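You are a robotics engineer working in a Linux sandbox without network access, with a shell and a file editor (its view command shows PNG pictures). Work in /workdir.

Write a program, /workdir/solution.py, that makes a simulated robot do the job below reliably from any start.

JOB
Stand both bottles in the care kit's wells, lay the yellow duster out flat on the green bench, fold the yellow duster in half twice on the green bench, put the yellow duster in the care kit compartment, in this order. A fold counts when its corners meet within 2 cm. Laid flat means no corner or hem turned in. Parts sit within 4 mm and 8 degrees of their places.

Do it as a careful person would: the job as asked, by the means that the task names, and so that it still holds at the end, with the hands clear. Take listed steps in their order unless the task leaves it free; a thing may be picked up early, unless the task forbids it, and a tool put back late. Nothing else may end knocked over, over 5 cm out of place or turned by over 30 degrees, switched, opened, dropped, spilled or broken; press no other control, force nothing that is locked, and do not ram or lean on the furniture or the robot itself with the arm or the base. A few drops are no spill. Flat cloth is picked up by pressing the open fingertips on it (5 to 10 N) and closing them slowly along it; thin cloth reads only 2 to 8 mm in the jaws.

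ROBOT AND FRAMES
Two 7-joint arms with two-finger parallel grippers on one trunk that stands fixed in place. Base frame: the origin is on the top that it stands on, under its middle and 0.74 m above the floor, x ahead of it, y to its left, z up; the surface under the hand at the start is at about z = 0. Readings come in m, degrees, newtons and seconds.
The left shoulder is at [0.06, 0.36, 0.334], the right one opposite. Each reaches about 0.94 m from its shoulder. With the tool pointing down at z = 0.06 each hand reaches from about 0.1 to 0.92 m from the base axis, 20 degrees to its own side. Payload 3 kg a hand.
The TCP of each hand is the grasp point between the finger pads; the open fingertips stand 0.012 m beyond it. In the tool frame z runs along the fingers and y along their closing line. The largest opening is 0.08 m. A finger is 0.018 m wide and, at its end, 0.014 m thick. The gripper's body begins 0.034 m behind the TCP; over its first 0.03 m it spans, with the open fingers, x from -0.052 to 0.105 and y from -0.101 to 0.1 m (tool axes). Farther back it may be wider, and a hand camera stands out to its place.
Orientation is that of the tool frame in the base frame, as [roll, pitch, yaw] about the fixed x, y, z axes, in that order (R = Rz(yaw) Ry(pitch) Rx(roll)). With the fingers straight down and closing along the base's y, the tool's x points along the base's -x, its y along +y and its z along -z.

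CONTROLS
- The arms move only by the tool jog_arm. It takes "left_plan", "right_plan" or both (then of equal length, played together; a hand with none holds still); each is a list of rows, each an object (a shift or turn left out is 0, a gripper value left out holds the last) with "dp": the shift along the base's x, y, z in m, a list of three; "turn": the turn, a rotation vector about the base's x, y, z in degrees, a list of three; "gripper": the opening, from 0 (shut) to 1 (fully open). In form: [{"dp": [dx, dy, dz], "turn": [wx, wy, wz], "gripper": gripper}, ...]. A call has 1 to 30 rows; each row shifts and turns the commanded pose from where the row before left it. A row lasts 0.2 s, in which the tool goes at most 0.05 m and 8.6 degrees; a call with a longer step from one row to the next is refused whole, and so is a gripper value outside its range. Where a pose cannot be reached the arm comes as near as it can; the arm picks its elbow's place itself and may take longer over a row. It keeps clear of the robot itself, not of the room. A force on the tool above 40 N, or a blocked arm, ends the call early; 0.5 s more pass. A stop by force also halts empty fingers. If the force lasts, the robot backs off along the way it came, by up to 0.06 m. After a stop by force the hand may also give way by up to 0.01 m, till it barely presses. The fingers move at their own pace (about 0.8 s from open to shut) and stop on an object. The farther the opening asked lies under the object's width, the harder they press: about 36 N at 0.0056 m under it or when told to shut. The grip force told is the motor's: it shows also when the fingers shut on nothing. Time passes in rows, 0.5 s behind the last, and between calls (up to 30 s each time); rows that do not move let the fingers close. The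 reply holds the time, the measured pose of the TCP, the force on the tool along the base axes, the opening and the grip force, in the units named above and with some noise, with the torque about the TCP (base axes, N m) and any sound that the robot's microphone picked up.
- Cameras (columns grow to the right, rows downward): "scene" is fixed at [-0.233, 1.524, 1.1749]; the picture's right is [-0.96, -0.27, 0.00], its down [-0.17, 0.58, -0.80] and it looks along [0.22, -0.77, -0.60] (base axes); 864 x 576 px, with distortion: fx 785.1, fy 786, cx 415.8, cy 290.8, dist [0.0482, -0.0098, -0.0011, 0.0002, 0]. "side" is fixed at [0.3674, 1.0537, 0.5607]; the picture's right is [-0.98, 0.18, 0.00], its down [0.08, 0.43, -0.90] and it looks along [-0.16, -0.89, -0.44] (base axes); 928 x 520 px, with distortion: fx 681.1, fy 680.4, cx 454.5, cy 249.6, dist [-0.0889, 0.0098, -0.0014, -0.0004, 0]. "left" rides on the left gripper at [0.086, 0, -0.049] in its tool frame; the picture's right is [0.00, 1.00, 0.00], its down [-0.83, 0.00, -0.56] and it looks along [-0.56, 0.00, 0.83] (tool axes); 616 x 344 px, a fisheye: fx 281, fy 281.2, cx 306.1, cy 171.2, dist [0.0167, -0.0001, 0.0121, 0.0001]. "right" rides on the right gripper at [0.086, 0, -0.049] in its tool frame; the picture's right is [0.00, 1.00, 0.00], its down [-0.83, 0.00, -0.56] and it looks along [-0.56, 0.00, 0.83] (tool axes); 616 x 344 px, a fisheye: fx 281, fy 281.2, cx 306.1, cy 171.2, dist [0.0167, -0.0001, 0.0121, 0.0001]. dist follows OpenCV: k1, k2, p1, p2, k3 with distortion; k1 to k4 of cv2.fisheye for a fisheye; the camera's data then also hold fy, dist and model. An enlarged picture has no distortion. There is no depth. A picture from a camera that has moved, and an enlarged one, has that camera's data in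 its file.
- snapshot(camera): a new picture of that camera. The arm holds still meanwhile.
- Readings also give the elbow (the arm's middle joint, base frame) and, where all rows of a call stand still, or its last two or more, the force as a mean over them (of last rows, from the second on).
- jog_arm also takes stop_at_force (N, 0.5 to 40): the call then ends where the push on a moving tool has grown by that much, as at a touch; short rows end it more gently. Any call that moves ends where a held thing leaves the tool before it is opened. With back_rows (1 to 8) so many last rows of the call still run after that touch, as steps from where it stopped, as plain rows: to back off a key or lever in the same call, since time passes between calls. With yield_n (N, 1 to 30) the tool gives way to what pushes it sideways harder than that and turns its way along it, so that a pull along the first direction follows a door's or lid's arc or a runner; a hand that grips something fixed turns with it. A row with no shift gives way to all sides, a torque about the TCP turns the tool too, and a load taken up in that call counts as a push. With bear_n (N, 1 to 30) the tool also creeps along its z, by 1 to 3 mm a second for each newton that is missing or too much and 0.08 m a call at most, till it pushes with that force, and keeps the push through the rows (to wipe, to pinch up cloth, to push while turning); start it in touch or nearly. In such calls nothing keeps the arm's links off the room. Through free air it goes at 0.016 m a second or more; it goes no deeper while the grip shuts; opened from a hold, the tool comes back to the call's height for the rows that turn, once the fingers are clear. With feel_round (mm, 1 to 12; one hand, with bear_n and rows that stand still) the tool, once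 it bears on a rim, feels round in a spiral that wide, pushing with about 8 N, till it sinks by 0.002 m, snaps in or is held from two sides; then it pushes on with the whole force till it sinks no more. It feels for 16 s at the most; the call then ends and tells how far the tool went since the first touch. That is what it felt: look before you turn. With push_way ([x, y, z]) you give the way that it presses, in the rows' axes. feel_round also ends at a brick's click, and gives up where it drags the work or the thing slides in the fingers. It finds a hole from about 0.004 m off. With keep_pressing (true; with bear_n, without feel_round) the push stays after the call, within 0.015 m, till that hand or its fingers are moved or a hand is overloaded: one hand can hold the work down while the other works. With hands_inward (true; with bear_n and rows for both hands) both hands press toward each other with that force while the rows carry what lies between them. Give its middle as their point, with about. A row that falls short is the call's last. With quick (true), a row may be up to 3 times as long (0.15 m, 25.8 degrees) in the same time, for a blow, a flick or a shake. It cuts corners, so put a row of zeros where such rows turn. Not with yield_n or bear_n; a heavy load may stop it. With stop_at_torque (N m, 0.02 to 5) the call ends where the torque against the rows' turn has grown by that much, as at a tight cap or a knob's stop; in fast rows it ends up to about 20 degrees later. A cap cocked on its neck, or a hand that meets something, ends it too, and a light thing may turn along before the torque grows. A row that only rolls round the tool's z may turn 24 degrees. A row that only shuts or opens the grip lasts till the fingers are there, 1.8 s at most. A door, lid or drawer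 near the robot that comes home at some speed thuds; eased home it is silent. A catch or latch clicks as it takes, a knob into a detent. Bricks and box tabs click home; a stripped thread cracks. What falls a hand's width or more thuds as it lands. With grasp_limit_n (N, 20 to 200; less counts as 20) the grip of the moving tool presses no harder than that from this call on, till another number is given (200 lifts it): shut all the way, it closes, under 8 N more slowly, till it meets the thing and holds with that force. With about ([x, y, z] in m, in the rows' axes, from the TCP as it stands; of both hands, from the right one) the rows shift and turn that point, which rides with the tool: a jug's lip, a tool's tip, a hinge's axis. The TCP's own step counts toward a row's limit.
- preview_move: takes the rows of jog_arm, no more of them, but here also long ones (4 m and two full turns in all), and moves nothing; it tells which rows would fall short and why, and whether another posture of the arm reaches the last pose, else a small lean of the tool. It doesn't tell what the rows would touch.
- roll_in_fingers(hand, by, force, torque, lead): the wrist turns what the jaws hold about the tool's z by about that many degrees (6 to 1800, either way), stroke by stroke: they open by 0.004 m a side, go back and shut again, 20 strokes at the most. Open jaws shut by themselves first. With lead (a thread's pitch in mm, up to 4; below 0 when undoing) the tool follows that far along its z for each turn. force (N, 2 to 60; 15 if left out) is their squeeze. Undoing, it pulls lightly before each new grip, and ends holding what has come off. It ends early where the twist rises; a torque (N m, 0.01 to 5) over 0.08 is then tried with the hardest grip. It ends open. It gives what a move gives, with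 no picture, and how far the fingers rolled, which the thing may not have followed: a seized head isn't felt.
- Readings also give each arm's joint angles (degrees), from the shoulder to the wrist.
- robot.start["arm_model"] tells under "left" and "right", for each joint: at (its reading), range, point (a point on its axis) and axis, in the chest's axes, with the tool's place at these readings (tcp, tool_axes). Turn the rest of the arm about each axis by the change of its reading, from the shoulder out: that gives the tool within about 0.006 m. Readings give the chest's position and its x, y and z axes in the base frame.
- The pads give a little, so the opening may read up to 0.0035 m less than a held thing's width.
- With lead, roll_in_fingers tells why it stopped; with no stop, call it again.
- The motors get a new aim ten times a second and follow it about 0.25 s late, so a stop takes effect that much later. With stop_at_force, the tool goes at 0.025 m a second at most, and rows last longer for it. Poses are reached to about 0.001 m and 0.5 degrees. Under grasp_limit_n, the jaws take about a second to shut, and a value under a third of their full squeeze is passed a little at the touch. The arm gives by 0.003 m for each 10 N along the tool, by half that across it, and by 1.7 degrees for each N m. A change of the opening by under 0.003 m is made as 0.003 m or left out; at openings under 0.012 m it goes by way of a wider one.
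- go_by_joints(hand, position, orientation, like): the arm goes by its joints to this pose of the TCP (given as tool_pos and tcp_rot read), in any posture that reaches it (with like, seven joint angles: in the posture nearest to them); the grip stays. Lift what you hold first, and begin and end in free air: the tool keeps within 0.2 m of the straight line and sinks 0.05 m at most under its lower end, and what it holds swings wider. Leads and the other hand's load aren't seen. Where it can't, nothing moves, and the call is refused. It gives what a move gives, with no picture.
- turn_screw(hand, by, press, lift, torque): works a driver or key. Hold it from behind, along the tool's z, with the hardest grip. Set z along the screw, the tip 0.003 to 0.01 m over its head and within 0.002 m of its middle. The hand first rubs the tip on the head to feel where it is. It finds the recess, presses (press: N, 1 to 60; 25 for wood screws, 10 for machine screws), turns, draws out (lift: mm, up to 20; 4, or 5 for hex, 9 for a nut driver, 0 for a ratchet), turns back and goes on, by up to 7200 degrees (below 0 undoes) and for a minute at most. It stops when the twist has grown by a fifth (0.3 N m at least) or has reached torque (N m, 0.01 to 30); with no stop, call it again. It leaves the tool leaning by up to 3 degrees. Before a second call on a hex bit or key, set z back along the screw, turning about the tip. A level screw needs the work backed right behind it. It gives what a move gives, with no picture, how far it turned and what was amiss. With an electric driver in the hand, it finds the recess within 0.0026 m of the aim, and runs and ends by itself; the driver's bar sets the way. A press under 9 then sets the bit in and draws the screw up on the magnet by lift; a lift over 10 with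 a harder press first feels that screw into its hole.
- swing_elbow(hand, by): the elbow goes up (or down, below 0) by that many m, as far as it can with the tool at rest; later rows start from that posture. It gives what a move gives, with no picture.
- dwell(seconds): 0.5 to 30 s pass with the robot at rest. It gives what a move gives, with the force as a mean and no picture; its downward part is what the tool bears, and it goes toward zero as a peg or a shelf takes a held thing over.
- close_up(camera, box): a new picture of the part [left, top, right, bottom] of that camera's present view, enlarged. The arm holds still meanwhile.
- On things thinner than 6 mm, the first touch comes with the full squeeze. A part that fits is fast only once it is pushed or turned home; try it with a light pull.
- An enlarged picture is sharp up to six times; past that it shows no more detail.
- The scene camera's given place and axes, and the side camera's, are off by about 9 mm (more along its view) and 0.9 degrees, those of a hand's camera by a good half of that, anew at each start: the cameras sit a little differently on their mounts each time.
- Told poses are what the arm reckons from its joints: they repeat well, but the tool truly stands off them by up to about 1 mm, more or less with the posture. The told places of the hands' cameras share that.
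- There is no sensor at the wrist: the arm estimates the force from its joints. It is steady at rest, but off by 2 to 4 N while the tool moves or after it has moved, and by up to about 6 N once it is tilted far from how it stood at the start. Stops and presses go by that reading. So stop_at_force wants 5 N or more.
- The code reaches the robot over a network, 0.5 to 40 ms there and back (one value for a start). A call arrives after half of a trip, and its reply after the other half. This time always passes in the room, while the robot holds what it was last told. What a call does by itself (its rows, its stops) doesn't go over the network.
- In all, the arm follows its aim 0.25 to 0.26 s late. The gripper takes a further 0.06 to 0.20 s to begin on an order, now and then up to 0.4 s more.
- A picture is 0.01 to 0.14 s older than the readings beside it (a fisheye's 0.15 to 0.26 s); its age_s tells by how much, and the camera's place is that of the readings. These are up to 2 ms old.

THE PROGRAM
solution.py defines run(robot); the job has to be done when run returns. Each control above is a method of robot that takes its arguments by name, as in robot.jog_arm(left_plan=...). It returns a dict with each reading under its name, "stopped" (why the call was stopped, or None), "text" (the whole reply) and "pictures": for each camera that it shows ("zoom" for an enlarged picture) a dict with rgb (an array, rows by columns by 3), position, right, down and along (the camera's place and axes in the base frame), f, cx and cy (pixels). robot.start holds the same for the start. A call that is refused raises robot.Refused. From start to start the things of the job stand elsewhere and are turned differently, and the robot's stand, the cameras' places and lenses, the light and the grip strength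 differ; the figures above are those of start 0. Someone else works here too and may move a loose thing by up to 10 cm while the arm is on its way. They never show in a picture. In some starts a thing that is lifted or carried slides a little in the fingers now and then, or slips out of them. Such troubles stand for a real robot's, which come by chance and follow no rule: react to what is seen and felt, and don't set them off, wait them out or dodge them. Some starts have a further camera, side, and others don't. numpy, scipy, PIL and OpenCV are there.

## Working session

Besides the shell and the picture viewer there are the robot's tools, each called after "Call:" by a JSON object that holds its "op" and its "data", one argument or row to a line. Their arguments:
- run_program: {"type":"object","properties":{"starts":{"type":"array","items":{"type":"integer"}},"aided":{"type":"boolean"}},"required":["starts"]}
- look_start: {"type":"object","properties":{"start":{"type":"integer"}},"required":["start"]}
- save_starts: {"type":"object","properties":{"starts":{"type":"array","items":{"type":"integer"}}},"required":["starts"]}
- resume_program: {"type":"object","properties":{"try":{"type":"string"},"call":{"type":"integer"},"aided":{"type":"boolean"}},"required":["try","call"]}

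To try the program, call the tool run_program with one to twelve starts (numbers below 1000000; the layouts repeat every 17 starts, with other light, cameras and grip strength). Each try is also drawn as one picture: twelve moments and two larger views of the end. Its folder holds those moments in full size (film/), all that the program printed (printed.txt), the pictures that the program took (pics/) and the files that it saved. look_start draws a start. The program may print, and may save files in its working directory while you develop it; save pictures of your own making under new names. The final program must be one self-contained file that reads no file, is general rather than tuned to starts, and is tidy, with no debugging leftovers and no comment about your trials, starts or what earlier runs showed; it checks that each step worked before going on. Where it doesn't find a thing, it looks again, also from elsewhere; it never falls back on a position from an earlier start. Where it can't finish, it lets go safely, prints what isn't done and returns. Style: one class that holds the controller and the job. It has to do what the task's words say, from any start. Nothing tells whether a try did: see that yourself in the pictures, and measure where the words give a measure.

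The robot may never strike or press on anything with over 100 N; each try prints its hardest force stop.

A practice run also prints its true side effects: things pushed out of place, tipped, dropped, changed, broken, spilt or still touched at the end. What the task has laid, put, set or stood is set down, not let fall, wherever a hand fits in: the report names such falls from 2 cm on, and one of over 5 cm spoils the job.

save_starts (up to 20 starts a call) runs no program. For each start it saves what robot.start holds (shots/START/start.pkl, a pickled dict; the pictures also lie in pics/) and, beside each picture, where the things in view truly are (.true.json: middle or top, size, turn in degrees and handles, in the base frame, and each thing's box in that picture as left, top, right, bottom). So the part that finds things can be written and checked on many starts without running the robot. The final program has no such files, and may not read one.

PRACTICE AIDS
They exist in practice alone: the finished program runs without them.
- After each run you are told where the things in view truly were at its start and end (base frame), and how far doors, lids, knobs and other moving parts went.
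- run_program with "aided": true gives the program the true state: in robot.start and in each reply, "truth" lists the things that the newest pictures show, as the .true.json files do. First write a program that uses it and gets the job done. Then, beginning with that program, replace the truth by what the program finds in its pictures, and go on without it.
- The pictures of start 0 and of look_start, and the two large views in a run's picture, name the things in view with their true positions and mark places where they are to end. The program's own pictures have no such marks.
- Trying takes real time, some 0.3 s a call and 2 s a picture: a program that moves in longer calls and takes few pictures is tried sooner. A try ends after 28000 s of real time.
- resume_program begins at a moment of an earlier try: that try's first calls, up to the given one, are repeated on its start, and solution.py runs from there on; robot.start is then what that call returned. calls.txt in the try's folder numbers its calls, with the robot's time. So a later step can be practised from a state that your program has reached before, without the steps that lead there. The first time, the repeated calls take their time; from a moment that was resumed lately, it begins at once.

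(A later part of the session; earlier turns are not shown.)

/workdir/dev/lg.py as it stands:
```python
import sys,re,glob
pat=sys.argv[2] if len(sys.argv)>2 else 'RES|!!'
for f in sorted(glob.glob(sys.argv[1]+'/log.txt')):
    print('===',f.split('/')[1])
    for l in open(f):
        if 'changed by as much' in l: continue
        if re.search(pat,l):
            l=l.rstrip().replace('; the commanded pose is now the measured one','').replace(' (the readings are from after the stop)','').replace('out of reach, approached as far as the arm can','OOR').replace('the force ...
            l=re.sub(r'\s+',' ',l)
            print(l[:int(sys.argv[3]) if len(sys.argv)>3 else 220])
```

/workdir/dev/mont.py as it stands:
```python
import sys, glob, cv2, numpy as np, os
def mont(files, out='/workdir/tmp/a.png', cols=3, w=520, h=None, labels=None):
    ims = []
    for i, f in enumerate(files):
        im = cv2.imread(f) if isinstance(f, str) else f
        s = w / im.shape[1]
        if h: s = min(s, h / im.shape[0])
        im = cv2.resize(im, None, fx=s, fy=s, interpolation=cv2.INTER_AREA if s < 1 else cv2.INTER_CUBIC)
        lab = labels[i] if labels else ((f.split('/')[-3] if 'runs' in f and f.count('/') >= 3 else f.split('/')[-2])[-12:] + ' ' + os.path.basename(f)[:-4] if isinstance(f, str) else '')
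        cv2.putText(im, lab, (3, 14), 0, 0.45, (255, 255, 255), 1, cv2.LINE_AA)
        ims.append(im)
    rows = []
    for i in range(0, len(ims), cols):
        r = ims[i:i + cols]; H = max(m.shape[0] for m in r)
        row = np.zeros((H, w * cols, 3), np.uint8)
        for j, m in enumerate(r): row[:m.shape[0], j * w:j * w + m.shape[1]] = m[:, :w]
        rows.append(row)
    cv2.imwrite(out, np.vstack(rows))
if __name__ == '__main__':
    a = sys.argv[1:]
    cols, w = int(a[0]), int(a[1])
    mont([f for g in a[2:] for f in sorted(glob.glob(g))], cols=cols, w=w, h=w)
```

Call:
{"op": "resume_program", "data": {
  "try": "013_start13",
  "call": 176,
  "aided": true
}}

```text
start 13: the program ran to its end; ended at 463 s after 125 calls; force stops 0; side effects: none; picture: runs/018_start13/film.png
truly, at the start (base frame, m): wooden care kit middle [0.302, -0.543, 0.015], turned -167.0 degrees; white polish bottle middle [0.425, -0.246, 0.057], turned 151.0 degrees; yellow oil bottle middle [0.258, -0.317, 0.049], turned -66.0 degrees; yellow duster middle [0.426, 0.201, 0.023], its own corners [[0.376, 0.192, 0.001], [0.466, 0.11, 0.001], [0.397, 0.157, 0.022], [0.382, 0.324, 0.001]], 18% lying open; green bench top [0.338, -0.09, 0.0], turned 90.0 degrees; care kit compartment top [0.333, -0.536, 0.005], turned -167.0 degrees; hand brush middle [0.67, -0.11, 0.039], turned -86.0 degrees; small enamel tin middle [0.675, 0.3, 0.036], turned -120.0 degrees; wood stain tin middle [0.66, 0.41, 0.059], turned -80.0 degrees
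truly, at the end (base frame, m): wooden care kit middle [0.304, -0.544, 0.015], turned -167.0 degrees; white polish bottle middle [0.217, -0.612, 0.062], turned 151.0 degrees; yellow oil bottle middle [0.196, -0.52, 0.054], turned -76.0 degrees; yellow duster middle [0.405, 0.342, 0.013], its own corners [[0.441, 0.28, 0.023], [0.45, 0.288, 0.017], [0.401, 0.3, 0.024], [0.471, 0.281, 0.028]], 22% lying open; green bench top [0.338, -0.09, 0.0], turned 90.0 degrees; care kit compartment top [0.335, -0.537, 0.005], turned -167.0 degrees; hand brush middle [0.67, -0.11, 0.039], turned -86.0 degrees; small enamel tin middle [0.675, 0.3, 0.036], turned -120.0 degrees
```

```bash
cd /workdir; python3 dev/lg.py 'runs/018_start13' 'RES (peek|pinch|RES|str)|!!|touch' 170; python3 dev/mont.py 7 270 'runs/018_start13/n*.jpg' 'runs/018_start13/p*.jpg'
```

```text
=== 018_start13
touch {'right': np.float64(0.0022), 'left': np.float64(0.0023)}
RES pinch 0 {'right': (0.0023, 45.0, ([ 0.25 , -0.065, -0.631, 0. , 0.044])), 'left': (0.0025, 19.8, ([ 0.536, -0.062, -0.631, 0. , 0.044]))}
RES peek 1 pinched l o=0.0025 c3(14,12,-1) | r o=0.0023 c2(13,-10,-1)
RES stretch 0.286 0.297 [-4.7, 0.4, -0.9] [3.3, -0.3, -0.8]
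RES peek 2 trailed l o=0.0025 c0(48,9,-21) c3(2,10,-17) | r o=0.0023 c1(48,-8,-21) c2(6,-9,-15)
RES peek 3 dragged l o=0.0025 c0(46,9,-7) c3(14,8,-5) | r o=0.0023 c1(47,-7,-7) c2(13,-8,-6)
touch {'left': np.float64(0.0036), 'right': np.float64(0.0035)}
RES peek 4 opened l o=0.0455 c0(33,7,-2) c3(28,7,-1) | r o=0.0462 c1(35,-5,-2) c2(28,-7,-2)
RES RESULT F1 d01 d23 d12 d30 d02 d13 [312. 311. 6. 5. 312. 311.] [0.162 0.325] 0.97
touch {'right': np.float64(0.0033), 'left': np.float64(0.0031)}
RES pinch 0 {'right': (0.0041, 12.7, ([ 0.508, -0.038, 90.577, -10. , 0.056])), 'left': (0.003, 33.9, ([ 0.511, 0.083, -89.423, -10. , 0.056]))}
RES peek 5 pinched l o=0.003 | r o=0.0041 c0(14,-14,-4) c3(15,-11,-3)
RES peek 6 trailed l o=0.003 c1(-1,-81,-26) | r o=0.0039 c0(15,-15,1) c1(-3,40,-29) c2(-1,14,-29) c3(17,-8,-3)
RES peek 7 dragged l o=0.003 c1(-4,-79,-12) | r o=0.0039 c0(13,-17,2) c1(-5,42,-15) c2(-4,14,-15) c3(17,-9,-2)
touch {'right': np.float64(0.0056), 'left': np.float64(0.0035)}
RES peek 8 opened l o=0.058 c1(-34,-76,-2) | r o=0.0584 c0(-1,-13,-8) c1(-34,45,-8) c2(-36,17,-8) c3(2,-3,-6)
RES RESULT F2 d01 d23 d12 d30 d02 d13 [68. 43. 29. 12. 46. 60.] [0.167 0.168] 0.85
touch {'left': np.float64(0.0002)}
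RES pinch 0 {'left': (0.003, 45.3, ([ 0.34 , -0.017, 32.68 , 0. , 0.05 ]))}
RES RESULT hang d01 d23 d12 d30 d02 d13 [13. 73. 51. 30. 45. 25.] [0.17 0.175] 0.69
```

View /workdir/tmp/a.png

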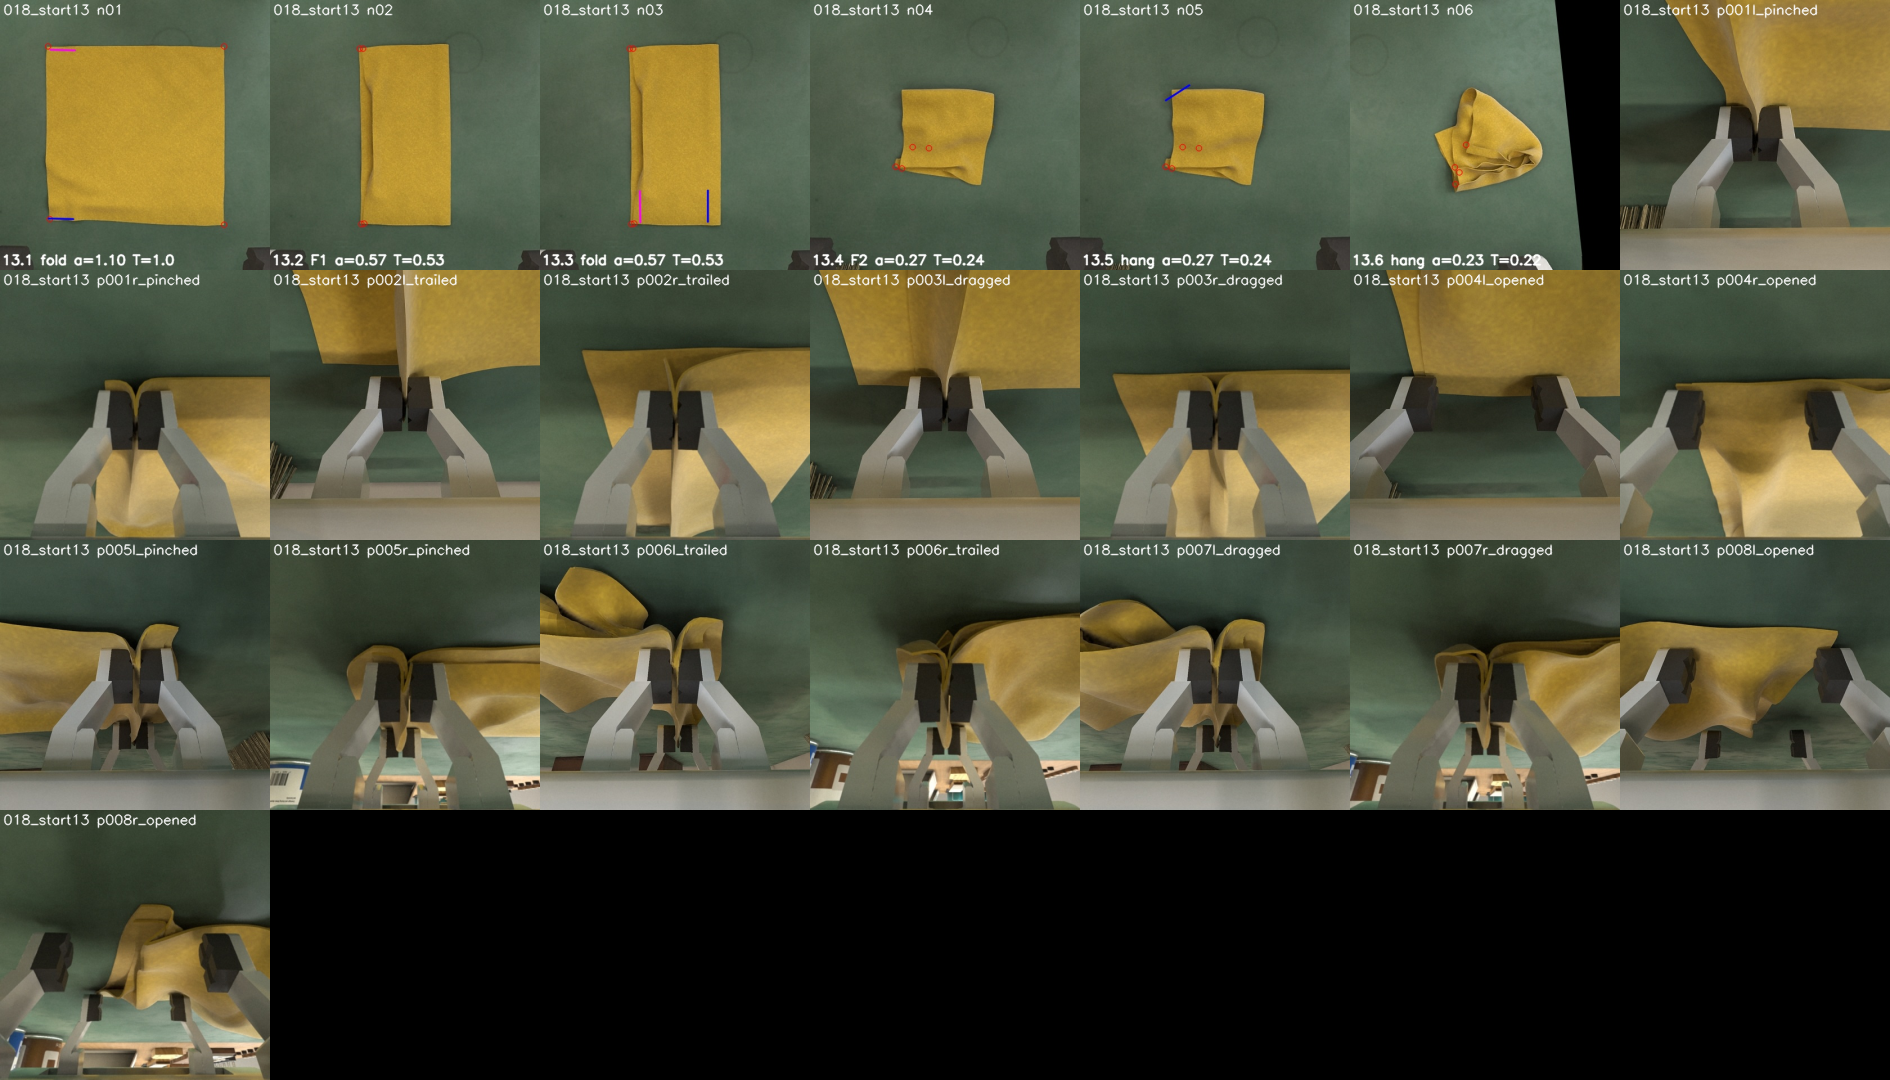

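```bash
cd /workdir; wc -l src/*.py dev/*.py; cat src/00_head.py src/10_math.py src/20_motion.py
```

```text
    50 src/00_head.py
   181 src/10_math.py
   263 src/20_motion.py
   285 src/30_seeing.py
   110 src/40_bottles.py
    98 src/50_duster.py
   249 src/60_cloth.py
    98 src/70_fold.py
    54 dev/base0.py
    68 dev/base1.py
   100 dev/base2.py
   140 dev/base3.py
    86 dev/debug.py
     8 dev/e_bottle.py
    17 dev/e_flat.py
    38 dev/e_fold.py
    91 dev/e_pinch.py
    22 dev/e_study.py
    11 dev/e_survey.py
    20 dev/fake.py
    10 dev/lg.py
    21 dev/mkstate.py
    22 dev/mont.py
    11 dev/seq.py
     1 dev/starts.py
    12 dev/state.py
  2066 total
"""Stows two bottles in a care kit, then spreads, folds and stows a duster.

A hand pose is the array [x, y, z, yaw, pitch, roll, opening]: the TCP in m, the turn about the
vertical (0: jaws close along y, camera toward the robot), the degrees by which the wrist leans
away from the camera (pitch) and along the closing line (roll), and the jaws' opening in m.
"""
import itertools

import cv2
import numpy as np
from scipy.optimize import least_squares
from scipy.spatial.transform import Rotation

LEFT, RIGHT = 'left', 'right'
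HANDS = (LEFT, RIGHT)
OTHER = {LEFT: RIGHT, RIGHT: LEFT}
SIDE = {LEFT: 1.0, RIGHT: -1.0}
SQUARE = np.array([[1, 1], [-1, 1], [-1, -1], [1, -1]])
FULL_OPENING = 0.08
FINGERS_DOWN = Rotation.from_euler('y', 180, degrees=True)
CAMERA_MOUNT = np.array([0.086, 0.0, -0.049])
CAMERA_AXES = np.array([[0, 1, 0], [-0.827, 0, -0.562], [-0.562, 0, 0.827]])

# Balls (tool x, y, z, radius) that enclose the two fingers, the gripper, its camera and the wrist.
HAND_BALLS = np.array([
    [0, 0, -0.004, 0.014], [0, 0, -0.004, 0.014], [0, -0.07, -0.066, 0.036], [0, -0.025, -0.066, 0.036],
    [0, 0.025, -0.066, 0.036], [0, 0.07, -0.066, 0.036], [0.088, 0, -0.052, 0.022],
    [0.05, 0, -0.08, 0.025], [-0.035, 0, -0.07, 0.028], [0, -0.04, -0.13, 0.052],
    [0, 0.04, -0.13, 0.052], [0, 0, -0.19, 0.058], [0, 0, -0.255, 0.05]])
UPPER_ARM, FOREARM, WRIST_OFFSET, HAND_LENGTH = 0.327, 0.393, 0.088, 0.2104
SPAN_RANGE = (0.245, 0.68)
RESTING_JOINTS = (-1.0, -11.0, 0.0, 134.0, 0.0, 67.0, -1.0)
ELBOW = len(HAND_BALLS) + 5
LEANS = np.array(list(itertools.product((-20.0, -10.0, 0.0, 10.0, 20.0, 32.0, 45.0), (-18.0, 0.0, 18.0))))
MAST_BALLS = np.array([[0, 0, z, 0.06] for z in np.arange(0.03, 0.9, 0.08)])
BASE_BALLS = np.array([[0, 0, -0.28, 0.085], [0, 0, -0.2, 0.075], [0, 0, -0.11, 0.085], [0, 0, 0, 0.11]])

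MAP_ORIGIN, MAP_SHAPE, MAP_CELL = np.array([-0.1, -0.8]), (450, 800), 0.002
CLUTTER_HEIGHT, HANDLE_HEIGHT = 0.12, 0.063

# The kit's own frame has its origin in the kit's middle and x toward the wells.
KIT_HALF, KIT_TOP, KIT_FLOOR = np.array([0.135, 0.105]), 0.03, 0.005
COMPARTMENT_MIDDLE, COMPARTMENT_HALF = np.array([-0.0315, 0.0]), np.array([0.098, 0.1])
CAP_RADIUS, CAP_HEIGHT, SHOULDER_HEIGHT = 0.01, 0.018, 0.012
BOTTLES = {
    'yellow oil bottle': dict(radius=0.015, height=0.098, label=(0.029, 0.0635), well=(0.1, -0.048), white=False),
    'white polish bottle': dict(radius=0.02, height=0.113, label=(0.0425, 0.0765), well=(0.1, 0.047), white=True)}

DUSTER, LAYER = 0.3, 0.0023
PINCH, PINCH_INSET, FINGER_HALF = 0.044, 0.008, 0.009


class Trouble(Exception):
    """A step could not be done."""


def unit(vector):
    return np.asarray(vector, float) / max(np.linalg.norm(vector), 1e-9)


def heading(degrees):
    return np.array([np.cos(np.radians(degrees)), np.sin(np.radians(degrees))])


def bearing(vector):
    return float(np.degrees(np.arctan2(vector[1], vector[0])))


def across(vector):
    return np.array([-vector[1], vector[0]])


def wrapped(degrees, period=360.0):
    return (degrees + period / 2) % period - period / 2


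def turned(vectors, degrees):
    """Plane vectors turned about the vertical."""
    along = heading(degrees)
    return np.asarray(vectors, float) @ np.array([along, across(along)])


def raised(points, z):
    """Plane points at height z."""
    points = np.asarray(points, float)
    return np.concatenate([points, np.broadcast_to(z, points.shape[:-1])[..., None]], axis=-1)


def grid(*axes):
    return np.stack(np.meshgrid(*axes, indexing='ij'), axis=-1).reshape(-1, len(axes))


def pose_of(xy, z, yaw=0.0, pitch=0.0, roll=0.0, opening=FULL_OPENING):
    return np.array([xy[0], xy[1], z, yaw, pitch, roll, opening], float)


def changed(pose, xy=None, z=None, yaw=None, pitch=None, roll=None, opening=None):
    pose = np.array(pose, float)
    for place, value in zip((slice(0, 2), 2, 3, 4, 5, 6), (xy, z, yaw, pitch, roll, opening)):
        if value is not None:
            pose[..., place] = value
    return pose


def shut(legs):
    return [{hand: changed(pose, opening=0.0) for hand, pose in leg.items()} for leg in legs]


def rotation_of(pose):
    yaw, pitch, roll = np.moveaxis(pose[..., 3:6], -1, 0)
    turn = Rotation.from_rotvec(np.stack([0 * yaw, 0 * yaw, yaw], axis=-1), degrees=True)
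    return turn * Rotation.from_rotvec(np.stack([-roll, pitch, 0 * yaw], axis=-1), degrees=True) * FINGERS_DOWN


def drawn_back(pose, distance):
    """The pose moved back along the fingers."""
    pose = np.array(pose, float)
    pose[..., :3] -= distance * rotation_of(pose).apply([0, 0, 1])
    return pose


def shoulder_of(hand):
    return np.array([0.06, 0.36 * SIDE[hand], 0.334])


def arm_balls(hand, poses):
    """Balls (x, y, z, radius) that enclose the arm at each pose, and the shoulder-wrist spans."""
    poses = np.atleast_2d(poses)
    axes, shoulder = rotation_of(poses).as_matrix(), shoulder_of(hand)
    local = np.repeat(HAND_BALLS[None, :, :3], len(poses), axis=0)
    local[:, :2, 1] = (poses[:, 6:] / 2 + 0.006) * [-1, 1]
    centres = poses[:, None, :3] + local @ axes.transpose(0, 2, 1)
    fingers = axes[:, :, 2]
    top = poses[:, :3] - HAND_LENGTH * fingers
    inward = shoulder - top - fingers * np.sum((shoulder - top) * fingers, axis=1, keepdims=True)
    wrist = top + WRIST_OFFSET * inward / np.linalg.norm(inward, axis=1, keepdims=True)
    span = np.linalg.norm(wrist - shoulder, axis=1, keepdims=True)
    line = (wrist - shoulder) / span
    up = [0, 0, 1] - line * line[:, 2:]
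    foot = (UPPER_ARM ** 2 - FOREARM ** 2 + span ** 2) / (2 * span)
    rise = np.sqrt(np.maximum(UPPER_ARM ** 2 - foot ** 2, 0))
    elbow = shoulder + foot * line + rise * up / np.linalg.norm(up, axis=1, keepdims=True)
    links = [wrist + (elbow - wrist) * share for share in np.linspace(0, 1, 6)] + [(elbow + shoulder) / 2]
    centres = np.concatenate([centres, np.stack(links, axis=1)], axis=1)
    radii = np.concatenate([HAND_BALLS[:, 3], [0.08, 0.085, 0.075, 0.07, 0.075, 0.085, 0.085]])
    return np.concatenate([centres, np.broadcast_to(radii[:, None], centres.shape[:2] + (1,))], axis=2), span[:, 0]


def ball_gap(one, other):
    """The least distance between two sets of balls, for each pose."""
    apart = np.linalg.norm(one[..., :, None, :3] - other[..., None, :, :3], axis=-1)
    return (apart - one[..., :, None, 3] - other[..., None, :, 3]).min(axis=(-2, -1))


def rays_of(view, pixels):
    """Directions, in the camera's axes, in which these pixels look."""
    pixels = np.asarray(pixels, float).reshape(-1, 2)
    flat = (pixels - [view['cx'], view['cy']]) / [view['f'], view.get('fy', view['f'])]
    if view.get('model') == 'fisheye':
        flat = cv2.fisheye.undistortPoints(flat[None], np.eye(3), np.array(view['dist'], float))[0]
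    rays = np.column_stack([flat, np.ones(len(flat))])
    return rays / np.linalg.norm(rays, axis=1, keepdims=True)


def pixels_of(view, points):
    """Where points of the base frame show in a picture."""
    local = (np.asarray(points, float) - view['place']) @ view['axes']
    flat = local[..., :2] / np.maximum(local[..., 2:], 1e-3)
    if view.get('model') == 'fisheye':
        radius = np.maximum(np.linalg.norm(flat, axis=-1, keepdims=True), 1e-9)
        angle = np.arctan(radius)
        flat = flat / radius * angle * np.polyval([*view['dist'][3::-1], 1.0], angle ** 2)
    return flat * [view['f'], view.get('fy', view['f'])] + [view['cx'], view['cy']]


def on_level(view, pixels, z):
    """The points (x, y) at height z that these pixels show."""
    rays = rays_of(view, pixels) @ view['axes'].T
    reach = (z - view['place'][2]) / np.minimum(rays[:, 2:], -1e-3)
    return view['place'][:2] + rays[:, :2] * reach


def top_view(view, image, origin, shape, cell, z=0.0, fill=0.0):
    """An image of this view redrawn from above at height z: rows along x, columns along y."""
    x, y = np.meshgrid(*(origin[i] + cell * np.arange(shape[i]) for i in (0, 1)), indexing='ij')
    pixels = pixels_of(view, np.dstack([x, y, np.full_like(x, z)])).astype(np.float32)
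    return cv2.remap(image.astype(np.float32), pixels[..., 0], pixels[..., 1], cv2.INTER_LINEAR,
                     borderValue=(fill,) * 4)


def disc(radius):
    return cv2.getStructuringElement(cv2.MORPH_ELLIPSE, (2 * radius + 1, 2 * radius + 1))


def blurred(image, sigma):
    return cv2.GaussianBlur(image.astype(np.float32), (0, 0), sigma)


def peak_of(scores):
    """Row and column of the highest score, to a fraction of a cell; None if it lies on the rim."""
    row, column = np.unravel_index(np.argmax(scores), scores.shape)
    if not (0 < row < scores.shape[0] - 1 and 0 < column < scores.shape[1] - 1):
        return None
    lines = (scores[row - 1:row + 2, column], scores[row, column - 1:column + 2])
    return np.array([row, column]) + [0.5 * (a - c) / min(a - 2 * b + c, -1e-9) for a, b, c in lines]


def sampled(view, image, points):
    """The image's values at the places where these points show; 0 outside the picture."""
    pixels = pixels_of(view, points).astype(np.float32)
    flat = pixels.reshape(-1, 2)
    values = [cv2.remap(image, part[None, :, 0], part[None, :, 1], cv2.INTER_LINEAR)[0]
              for part in np.array_split(flat, len(flat) // 30000 + 1)]
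    return np.concatenate(values).reshape(pixels.shape[:-1] + image.shape[2:])


def edge_strength(view, points, normals, gap):
    """The mean change of colour across an outline; points has the outline on its last but one axis."""
    inner, outer = (sampled(view, view['smooth'], points + side * gap * normals) for side in (-1, 1))
    seen = np.minimum(inner[..., 3], outer[..., 3]) > 0.99
    return np.mean(np.sqrt(np.linalg.norm((inner - outer)[..., :3], axis=-1)) * seen, axis=-1)


def climbed(score, start, steps, reach=3):
    """Searches ever finer grids around start for the values of highest score(candidates, gap)."""
    best = np.array(start, float)
    for scale in (1.0, 0.4, 0.15):
        candidates = best + grid(*[np.arange(-reach, reach + 1) * step * scale for step in steps])
        scores = score(candidates, max(steps[0] * scale, 0.0006))
        best = candidates[np.argmax(scores)]
    return best, scores.max()


class Job:
    """The controller of both arms and the job that it does."""

    def __init__(self, robot):
        self.robot = robot
        self.state = robot.start
        self.aim = {hand: pose_of((0, 0), 0) for hand in HANDS}
        for hand in HANDS:
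            self.aim[hand] = self.measured(hand)
        self.camera_error = {hand: np.zeros(6) for hand in HANDS}
        self.bench_colour = {}
        self.free = np.zeros(MAP_SHAPE, bool)
        self.overhang = np.zeros(MAP_SHAPE, bool)
        self.room = None
        self.walls = None
        self.kit = None
        self.bottles = {}
        self.load = {}
        self.pinch_width = {}
        self.duster_place = np.array([0.36, 0.28])
        self.chance = np.random.default_rng(0)

    # ------------------------------------------------------------------ moving

    def measured(self, hand):
        """The pose as the arm reads it, with the opening last asked for."""
        rotation = Rotation.from_euler('xyz', self.state[hand + '_tcp_rot'], degrees=True)
        up = -rotation.apply([0, 0, 1])
        lean = unit(up[:2]) * np.degrees(np.arccos(np.clip(up[2], -1, 1)))
        upright = rotation_of(pose_of((0, 0), 0, 0, *lean)).inv() * rotation
        last = self.aim[hand]
        yaw = last[3] + wrapped(-upright.as_rotvec(degrees=True)[2] - last[3])
        position = self.state[hand + '_tool_pos']
        return pose_of(position, position[2], yaw, *turned(lean, -yaw), last[6])

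    def move(self, *legs, step=0.045, **options):
        """Goes through legs, each {hand: pose} with an optional 'step' (m a row) or 'rows'.

        Returns whether the hands got to the last pose without a stop.
        """
        hands = [hand for hand in HANDS if any(hand in leg for leg in legs)]
        track = [{hand: self.aim[hand] for hand in hands}]
        for leg in legs:
            begin = track[-1]
            shift = {hand: leg.get(hand, begin[hand]) - begin[hand] for hand in hands}
            rows = max(leg.get('rows', 1), *(
                int(np.ceil(max(np.linalg.norm(d[:3]) / leg.get('step', step), np.linalg.norm(d[3:6]) / 8.0) - 1e-6))
                for d in shift.values()))
            for row in range(1, rows + 1):
                track.append({hand: changed(begin[hand] + shift[hand] * row / rows,
                                            opening=begin[hand][6] + shift[hand][6]) for hand in hands})
        for first in range(0, len(track) - 1, 30):
            if not self.play(track[first:first + 31], options):
                return False
        return True

    def play(self, track, options):
        """One call of jog_arm along a track of poses."""
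        plans = {}
        for hand in track[0]:
            plans[hand + '_plan'] = rows = []
            for before, after in zip(track, track[1:]):
                turn = rotation_of(after[hand]) * rotation_of(before[hand]).inv()
                rows.append({'dp': (after[hand] - before[hand])[:3].tolist(),
                             'turn': turn.as_rotvec(degrees=True).tolist(),
                             'gripper': float(np.clip(after[hand][6] / FULL_OPENING, 0, 1))})
        self.state = self.robot.jog_arm(**plans, **options)
        arrived = not self.state['stopped']
        for hand, goal in track[-1].items():
            self.aim[hand] = goal
            off = self.measured(hand) - goal
            if 'bear_n' not in options:
                arrived = arrived and np.linalg.norm(off[:3]) < 0.012 and np.linalg.norm(off[3:6]) < 5
        for hand, goal in track[-1].items():
            if not arrived or 'bear_n' in options:
                self.aim[hand] = self.measured(hand)
        return arrived

    def margins(self, hand, poses):
        """How far (m) each pose is from the arm's limits and from touching the room; below 0 is bad."""
        poses = np.atleast_2d(poses)
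        balls, span = arm_balls(hand, poses)
        if hand in self.load:
            balls = np.concatenate([balls, self.load[hand] + np.pad(poses[:, None, :3], ((0, 0), (0, 0), (0, 1)))], axis=1)
        x, y, z, radius = np.moveaxis(balls, 2, 0)
        azimuth = np.degrees(np.arctan2(*(poses[:, :2] - shoulder_of(hand)[:2]).T[::-1]))
        wrist_turn = SIDE[hand] * (poses[:, 3] - azimuth)
        gaps = [span - SPAN_RANGE[0], SPAN_RANGE[1] - span, (wrist_turn + 192) / 500, (102 - wrist_turn) / 500,
                ball_gap(balls[:, :14], MAST_BALLS), (z - radius)[:, 2:].min(axis=1) + 0.006]
        for owner in HANDS:
            gaps.append(ball_gap(balls[:, :14 if owner == hand else 20], BASE_BALLS + [*shoulder_of(owner), 0]))
        if self.room is not None:
            front, right = self.walls
            gaps.append((np.minimum(front - x - np.where(z > 0.2, 0.025, 0.0), y - right) - radius).min(axis=1))
            cells = np.clip(np.rint((balls[..., :2] - MAP_ORIGIN) / MAP_CELL).astype(int), 0, np.array(MAP_SHAPE) - 1)
            above = np.maximum(z - CLUTTER_HEIGHT, 0)
            gaps.append((np.hypot(self.room[cells[..., 0], cells[..., 1]], above) - radius).min(axis=1))
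        if self.kit is not None:
            local = np.abs(turned(balls[..., :2] - self.kit[:2], -self.kit[2]))
            outside = np.linalg.norm(np.maximum(local - KIT_HALF, 0), axis=-1)
            clear = np.hypot(outside, np.maximum(z - KIT_TOP, 0)) - radius
            inside = np.abs(turned(balls[:, :2, :2] - self.on_kit(COMPARTMENT_MIDDLE), -self.kit[2]))
            clear[:, :2] = np.maximum(clear[:, :2], (COMPARTMENT_HALF - inside).min(axis=-1) - radius[:, :2])
            gaps.append(clear.min(axis=1) + 0.004)
        for name, (place, floor) in self.bottles.items():
            outside = np.maximum(np.linalg.norm(balls[..., :2] - place, axis=-1) - BOTTLES[name]['radius'], 0)
            gaps.append((np.hypot(outside, np.maximum(z - floor - BOTTLES[name]['height'], 0)) - radius).min(axis=1))
        return np.min(gaps, axis=0)

    def pair_margins(self, poses):
        """The margins of both arms at {hand: poses}, which includes the gap between them."""
        poses = {hand: np.atleast_2d(poses.get(hand, self.aim[hand])) for hand in HANDS}
        gap = ball_gap(*(arm_balls(hand, poses[hand])[0] for hand in HANDS)) - 0.005
        return np.minimum(gap, np.minimum(*(self.margins(hand, poses[hand]) for hand in HANDS)))

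    def on_kit(self, local):
        return self.kit[:2] + turned(local, self.kit[2])

    def route(self, hand, goal, height):
        """Poses from the present one to the goal: up to this height, across past everything, and down."""
        begin = self.aim[hand]
        first, last = changed(begin, z=max(begin[2], height)), changed(goal, z=max(goal[2], height))
        middle = (first + last) / 2
        vias = [middle] + [changed(middle, xy=middle[:2] + shift) for shift in grid(*[np.arange(-3, 4) * 0.05] * 2)]
        if hand not in self.load:
            vias += [changed(via, z=max(middle[2], z), pitch=pitch, roll=0) for via in vias[1::3]
                     for z, pitch in ((0.22, middle[4]), (0.22, 0), (0.35, 0))]
        vias = np.array(vias)
        share = np.linspace(0, 1, 9)[1:, None, None]
        samples = np.concatenate([first + (vias - first) * share, vias + (last - vias) * share[:-1]])
        ends = min(0.008, *self.margins(hand, [first, last]))
        lack = np.maximum(ends - self.margins(hand, samples.reshape(-1, 7)).reshape(-1, len(vias)).min(axis=0), 0)
        length = sum(np.linalg.norm((vias - end)[:, :6] * [1, 1, 1, 0, 0.002, 0.002], axis=1) for end in (first, last))
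        via = vias[np.argmin(length + 100 * lack)]
        return [begin, first, changed(via, opening=goal[6]), last, goal]

    def travel(self, goals, height=0.15, **options):
        """Takes hands to their goals through free air, together if they keep apart, else in turn."""
        routes = {hand: self.route(hand, goal, height) for hand, goal in goals.items()}
        orders = [[tuple(goals)]] + ([[(LEFT,), (RIGHT,)], [(RIGHT,), (LEFT,)]] if len(goals) > 1 else [])
        plans = []
        for order in orders:
            legs, track = [], [dict(self.aim)]
            for hands, index in itertools.product(order, range(1, 5)):
                leg = {hand: routes[hand][index] for hand in hands}
                if any(np.abs(pose - track[-1][hand])[:6].max() > 1e-4 for hand, pose in leg.items()):
                    legs.append(leg)
                    track.append({**track[-1], **leg})
            plans.append((min(self.least_gap(track), 0.01), legs))
        gap, legs = max(plans, key=lambda plan: plan[0])
        if gap < -0.008:
            away = [hand for hand in goals if not self.rests(hand) and self.aim[hand][6] > 0]
            if len(goals) < 2 or not away:
                raise Trouble('the arms are in each other\'s way')
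            hand = max(away, key=lambda hand: self.least_gap([self.aim, {**self.aim, hand: self.resting(hand)}]))
            log('RES via rest', hand, gap)
            self.travel({hand: self.resting(hand)}, height)
            return self.travel(goals, height, **options)
        if not self.move(*legs, dict(goals), **options):
            raise Trouble('a move fell short: ' + str(self.state['stopped'] or 'out of reach'))
        self.raise_elbows()

    @staticmethod
    def least_gap(track):
        """The least distance between the arms along a track of {hand: pose} for both."""
        steps = np.linspace(0, len(track) - 1, 8 * len(track))[1:]
        balls = []
        for hand in HANDS:
            poses = np.array([stop[hand] for stop in track])
            poses = np.column_stack([np.interp(steps, range(len(track)), column) for column in poses.T])
            balls.append(arm_balls(hand, poses)[0])
        return ball_gap(*balls).min()

    def lean_options(self, hand, track):
        """Each pose of a track in all leans, and what each costs; on the bench both fingertips stay level."""
        poses = changed(np.repeat(track[:, None], len(LEANS), axis=1), pitch=LEANS[:, 0], roll=LEANS[:, 1])
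        costs = np.where(track[:, 2:3] < 0.03, (LEANS[:, 0] / 20) ** 2 + 100 * np.abs(LEANS[:, 1]),
                         np.sum((LEANS / 60) ** 2, axis=1))
        balls = arm_balls(hand, poses.reshape(-1, 7))[0]
        outward = track[:, :2] - shoulder_of(hand)[:2]
        outward = np.repeat(outward / np.linalg.norm(outward, axis=1, keepdims=True), len(LEANS), axis=0)
        cramped = np.maximum(-0.13 - np.sum((balls[:, ELBOW, :2] - shoulder_of(hand)[:2]) * outward, axis=1), 0)
        lack = np.maximum(0.01 - self.margins(hand, poses.reshape(-1, 7)), 0)
        return poses, costs + (1000 * lack + 15 * cramped).reshape(costs.shape), balls.reshape(*costs.shape, -1, 4)

    def best_leans(self, options):
        """The cost and {hand: track} of the leans that suit both arms; a hand without options rests."""
        options = dict(options)
        count = len(next(iter(options.values()))[0])
        for hand in set(HANDS) - set(options):
            rest = self.resting(hand)
            options[hand] = [np.tile(part, (count,) + (1,) * part.ndim) for part in (
                rest[None], np.zeros(1), arm_balls(hand, rest)[0])]
        (left, left_costs, left_balls), (right, right_costs, right_balls) = (options[hand] for hand in HANDS)
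        gap = ball_gap(left_balls[:, :, None], right_balls[:, None])
        costs = (left_costs[:, :, None] + right_costs[:, None] + 600 * np.maximum(0.015 - gap, 0)).reshape(count, -1)
        first, second = np.unravel_index(costs.argmin(axis=1), gap.shape[1:])
        return costs.min(axis=1).sum(), {LEFT: left[range(count), first], RIGHT: right[range(count), second]}

    def leaned(self, tracks):
        """The legs along {hand: track}, with leans that keep the arms within reach and off everything."""
        leaned = self.best_leans({hand: self.lean_options(hand, np.array(track)) for hand, track in tracks.items()})[1]
        return [dict(zip(tracks, poses)) for poses in zip(*(leaned[hand] for hand in tracks))]

    def plan_tracks(self, ways):
        """Picks one of the ways, and hands, yaws and leans for it.

        A way is (cost, tracks, plays): one or two tracks of upright poses, and by how many degrees the yaw of
        each may differ. Returns the cost, the way's index, and the legs, whose hands come in the tracks' order.
        """
        candidates = []
        for index, (cost, tracks, plays) in enumerate(ways):
            options = [{hand: [] for hand in HANDS} for _ in tracks]
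            for (number, track), hand in itertools.product(enumerate(tracks), HANDS):
                for flip, play in itertools.product(range(-360, 361, 180), {-plays[number], 0, plays[number]}):
                    yaws = track[:, 3] + flip + play
                    if np.abs(yaws).max() < 200:
                        option = self.lean_options(hand, changed(track, yaw=yaws))
                        crossing = np.maximum(-SIDE[hand] * track[:, 1], 0).mean()
                        options[number][hand].append((abs(play) / 60 + np.abs(yaws).mean() / 200 + 4 * crossing, option))
            for hands in itertools.permutations(HANDS, len(tracks)):
                for choice in itertools.product(*(option[hand] for option, hand in zip(options, hands))):
                    extra = cost + sum(part[0] for part in choice)
                    bound = extra + sum(part[1][1].min(axis=1).sum() for part in choice)
                    candidates.append((bound, extra, index, {hand: part[1] for hand, part in zip(hands, choice)}))
        best = (np.inf, None, None)
        for bound, extra, index, options in sorted(candidates, key=lambda candidate: candidate[0])[:16]:
            if bound < best[0]:
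                cost, tracks = self.best_leans(options)
                if cost + extra < best[0]:
                    best = cost + extra, index, [dict(zip(options, poses)) for poses in zip(*map(tracks.get, options))]
        return best

    def raise_elbows(self):
        """Brings an elbow that has drifted aside back over its arm, and unwinds a resting arm's shoulder."""
        for hand in HANDS:
            pose, joints = self.aim[hand], self.state[hand + '_joint angles']
            drift = np.linalg.norm(arm_balls(hand, pose)[0][0, ELBOW, :3] - self.state[hand + '_elbow'])
            before = (self.state[hand + '_elbow'], joints)
            try:
                if self.rests(hand) and (abs(joints[2]) > 60 or drift > 0.07):
                    self.state = self.robot.go_by_joints(
                        hand=hand, position=pose[:3].tolist(), like=list(RESTING_JOINTS),
                        orientation=rotation_of(pose).as_euler('xyz', degrees=True).tolist())
                    log('RES unwind', hand, before, '->', self.state[hand + '_elbow'], self.state[hand + '_joint angles'], self.state['stopped'], self.measured(hand) - pose)
                    if self.state['stopped']:
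                        self.aim[hand] = self.measured(hand)
                elif drift > 0.07:
                    self.state = self.robot.swing_elbow(hand=hand, by=0.2)
                    log('elbow', hand, before, '->', self.state[hand + '_elbow'], self.state[hand + '_joint angles'])
            except self.robot.Refused as refusal:
                log('RES refused', refusal, before)
                continue

    @staticmethod
    def resting(hand):
        """A pose high on the hand's own side, out of the other's way."""
        return pose_of((0.5, 0.37 * SIDE[hand]), 0.3, 0, 10)

    def rests(self, hand):
        return np.allclose(self.aim[hand], self.resting(hand), atol=0.01)
```

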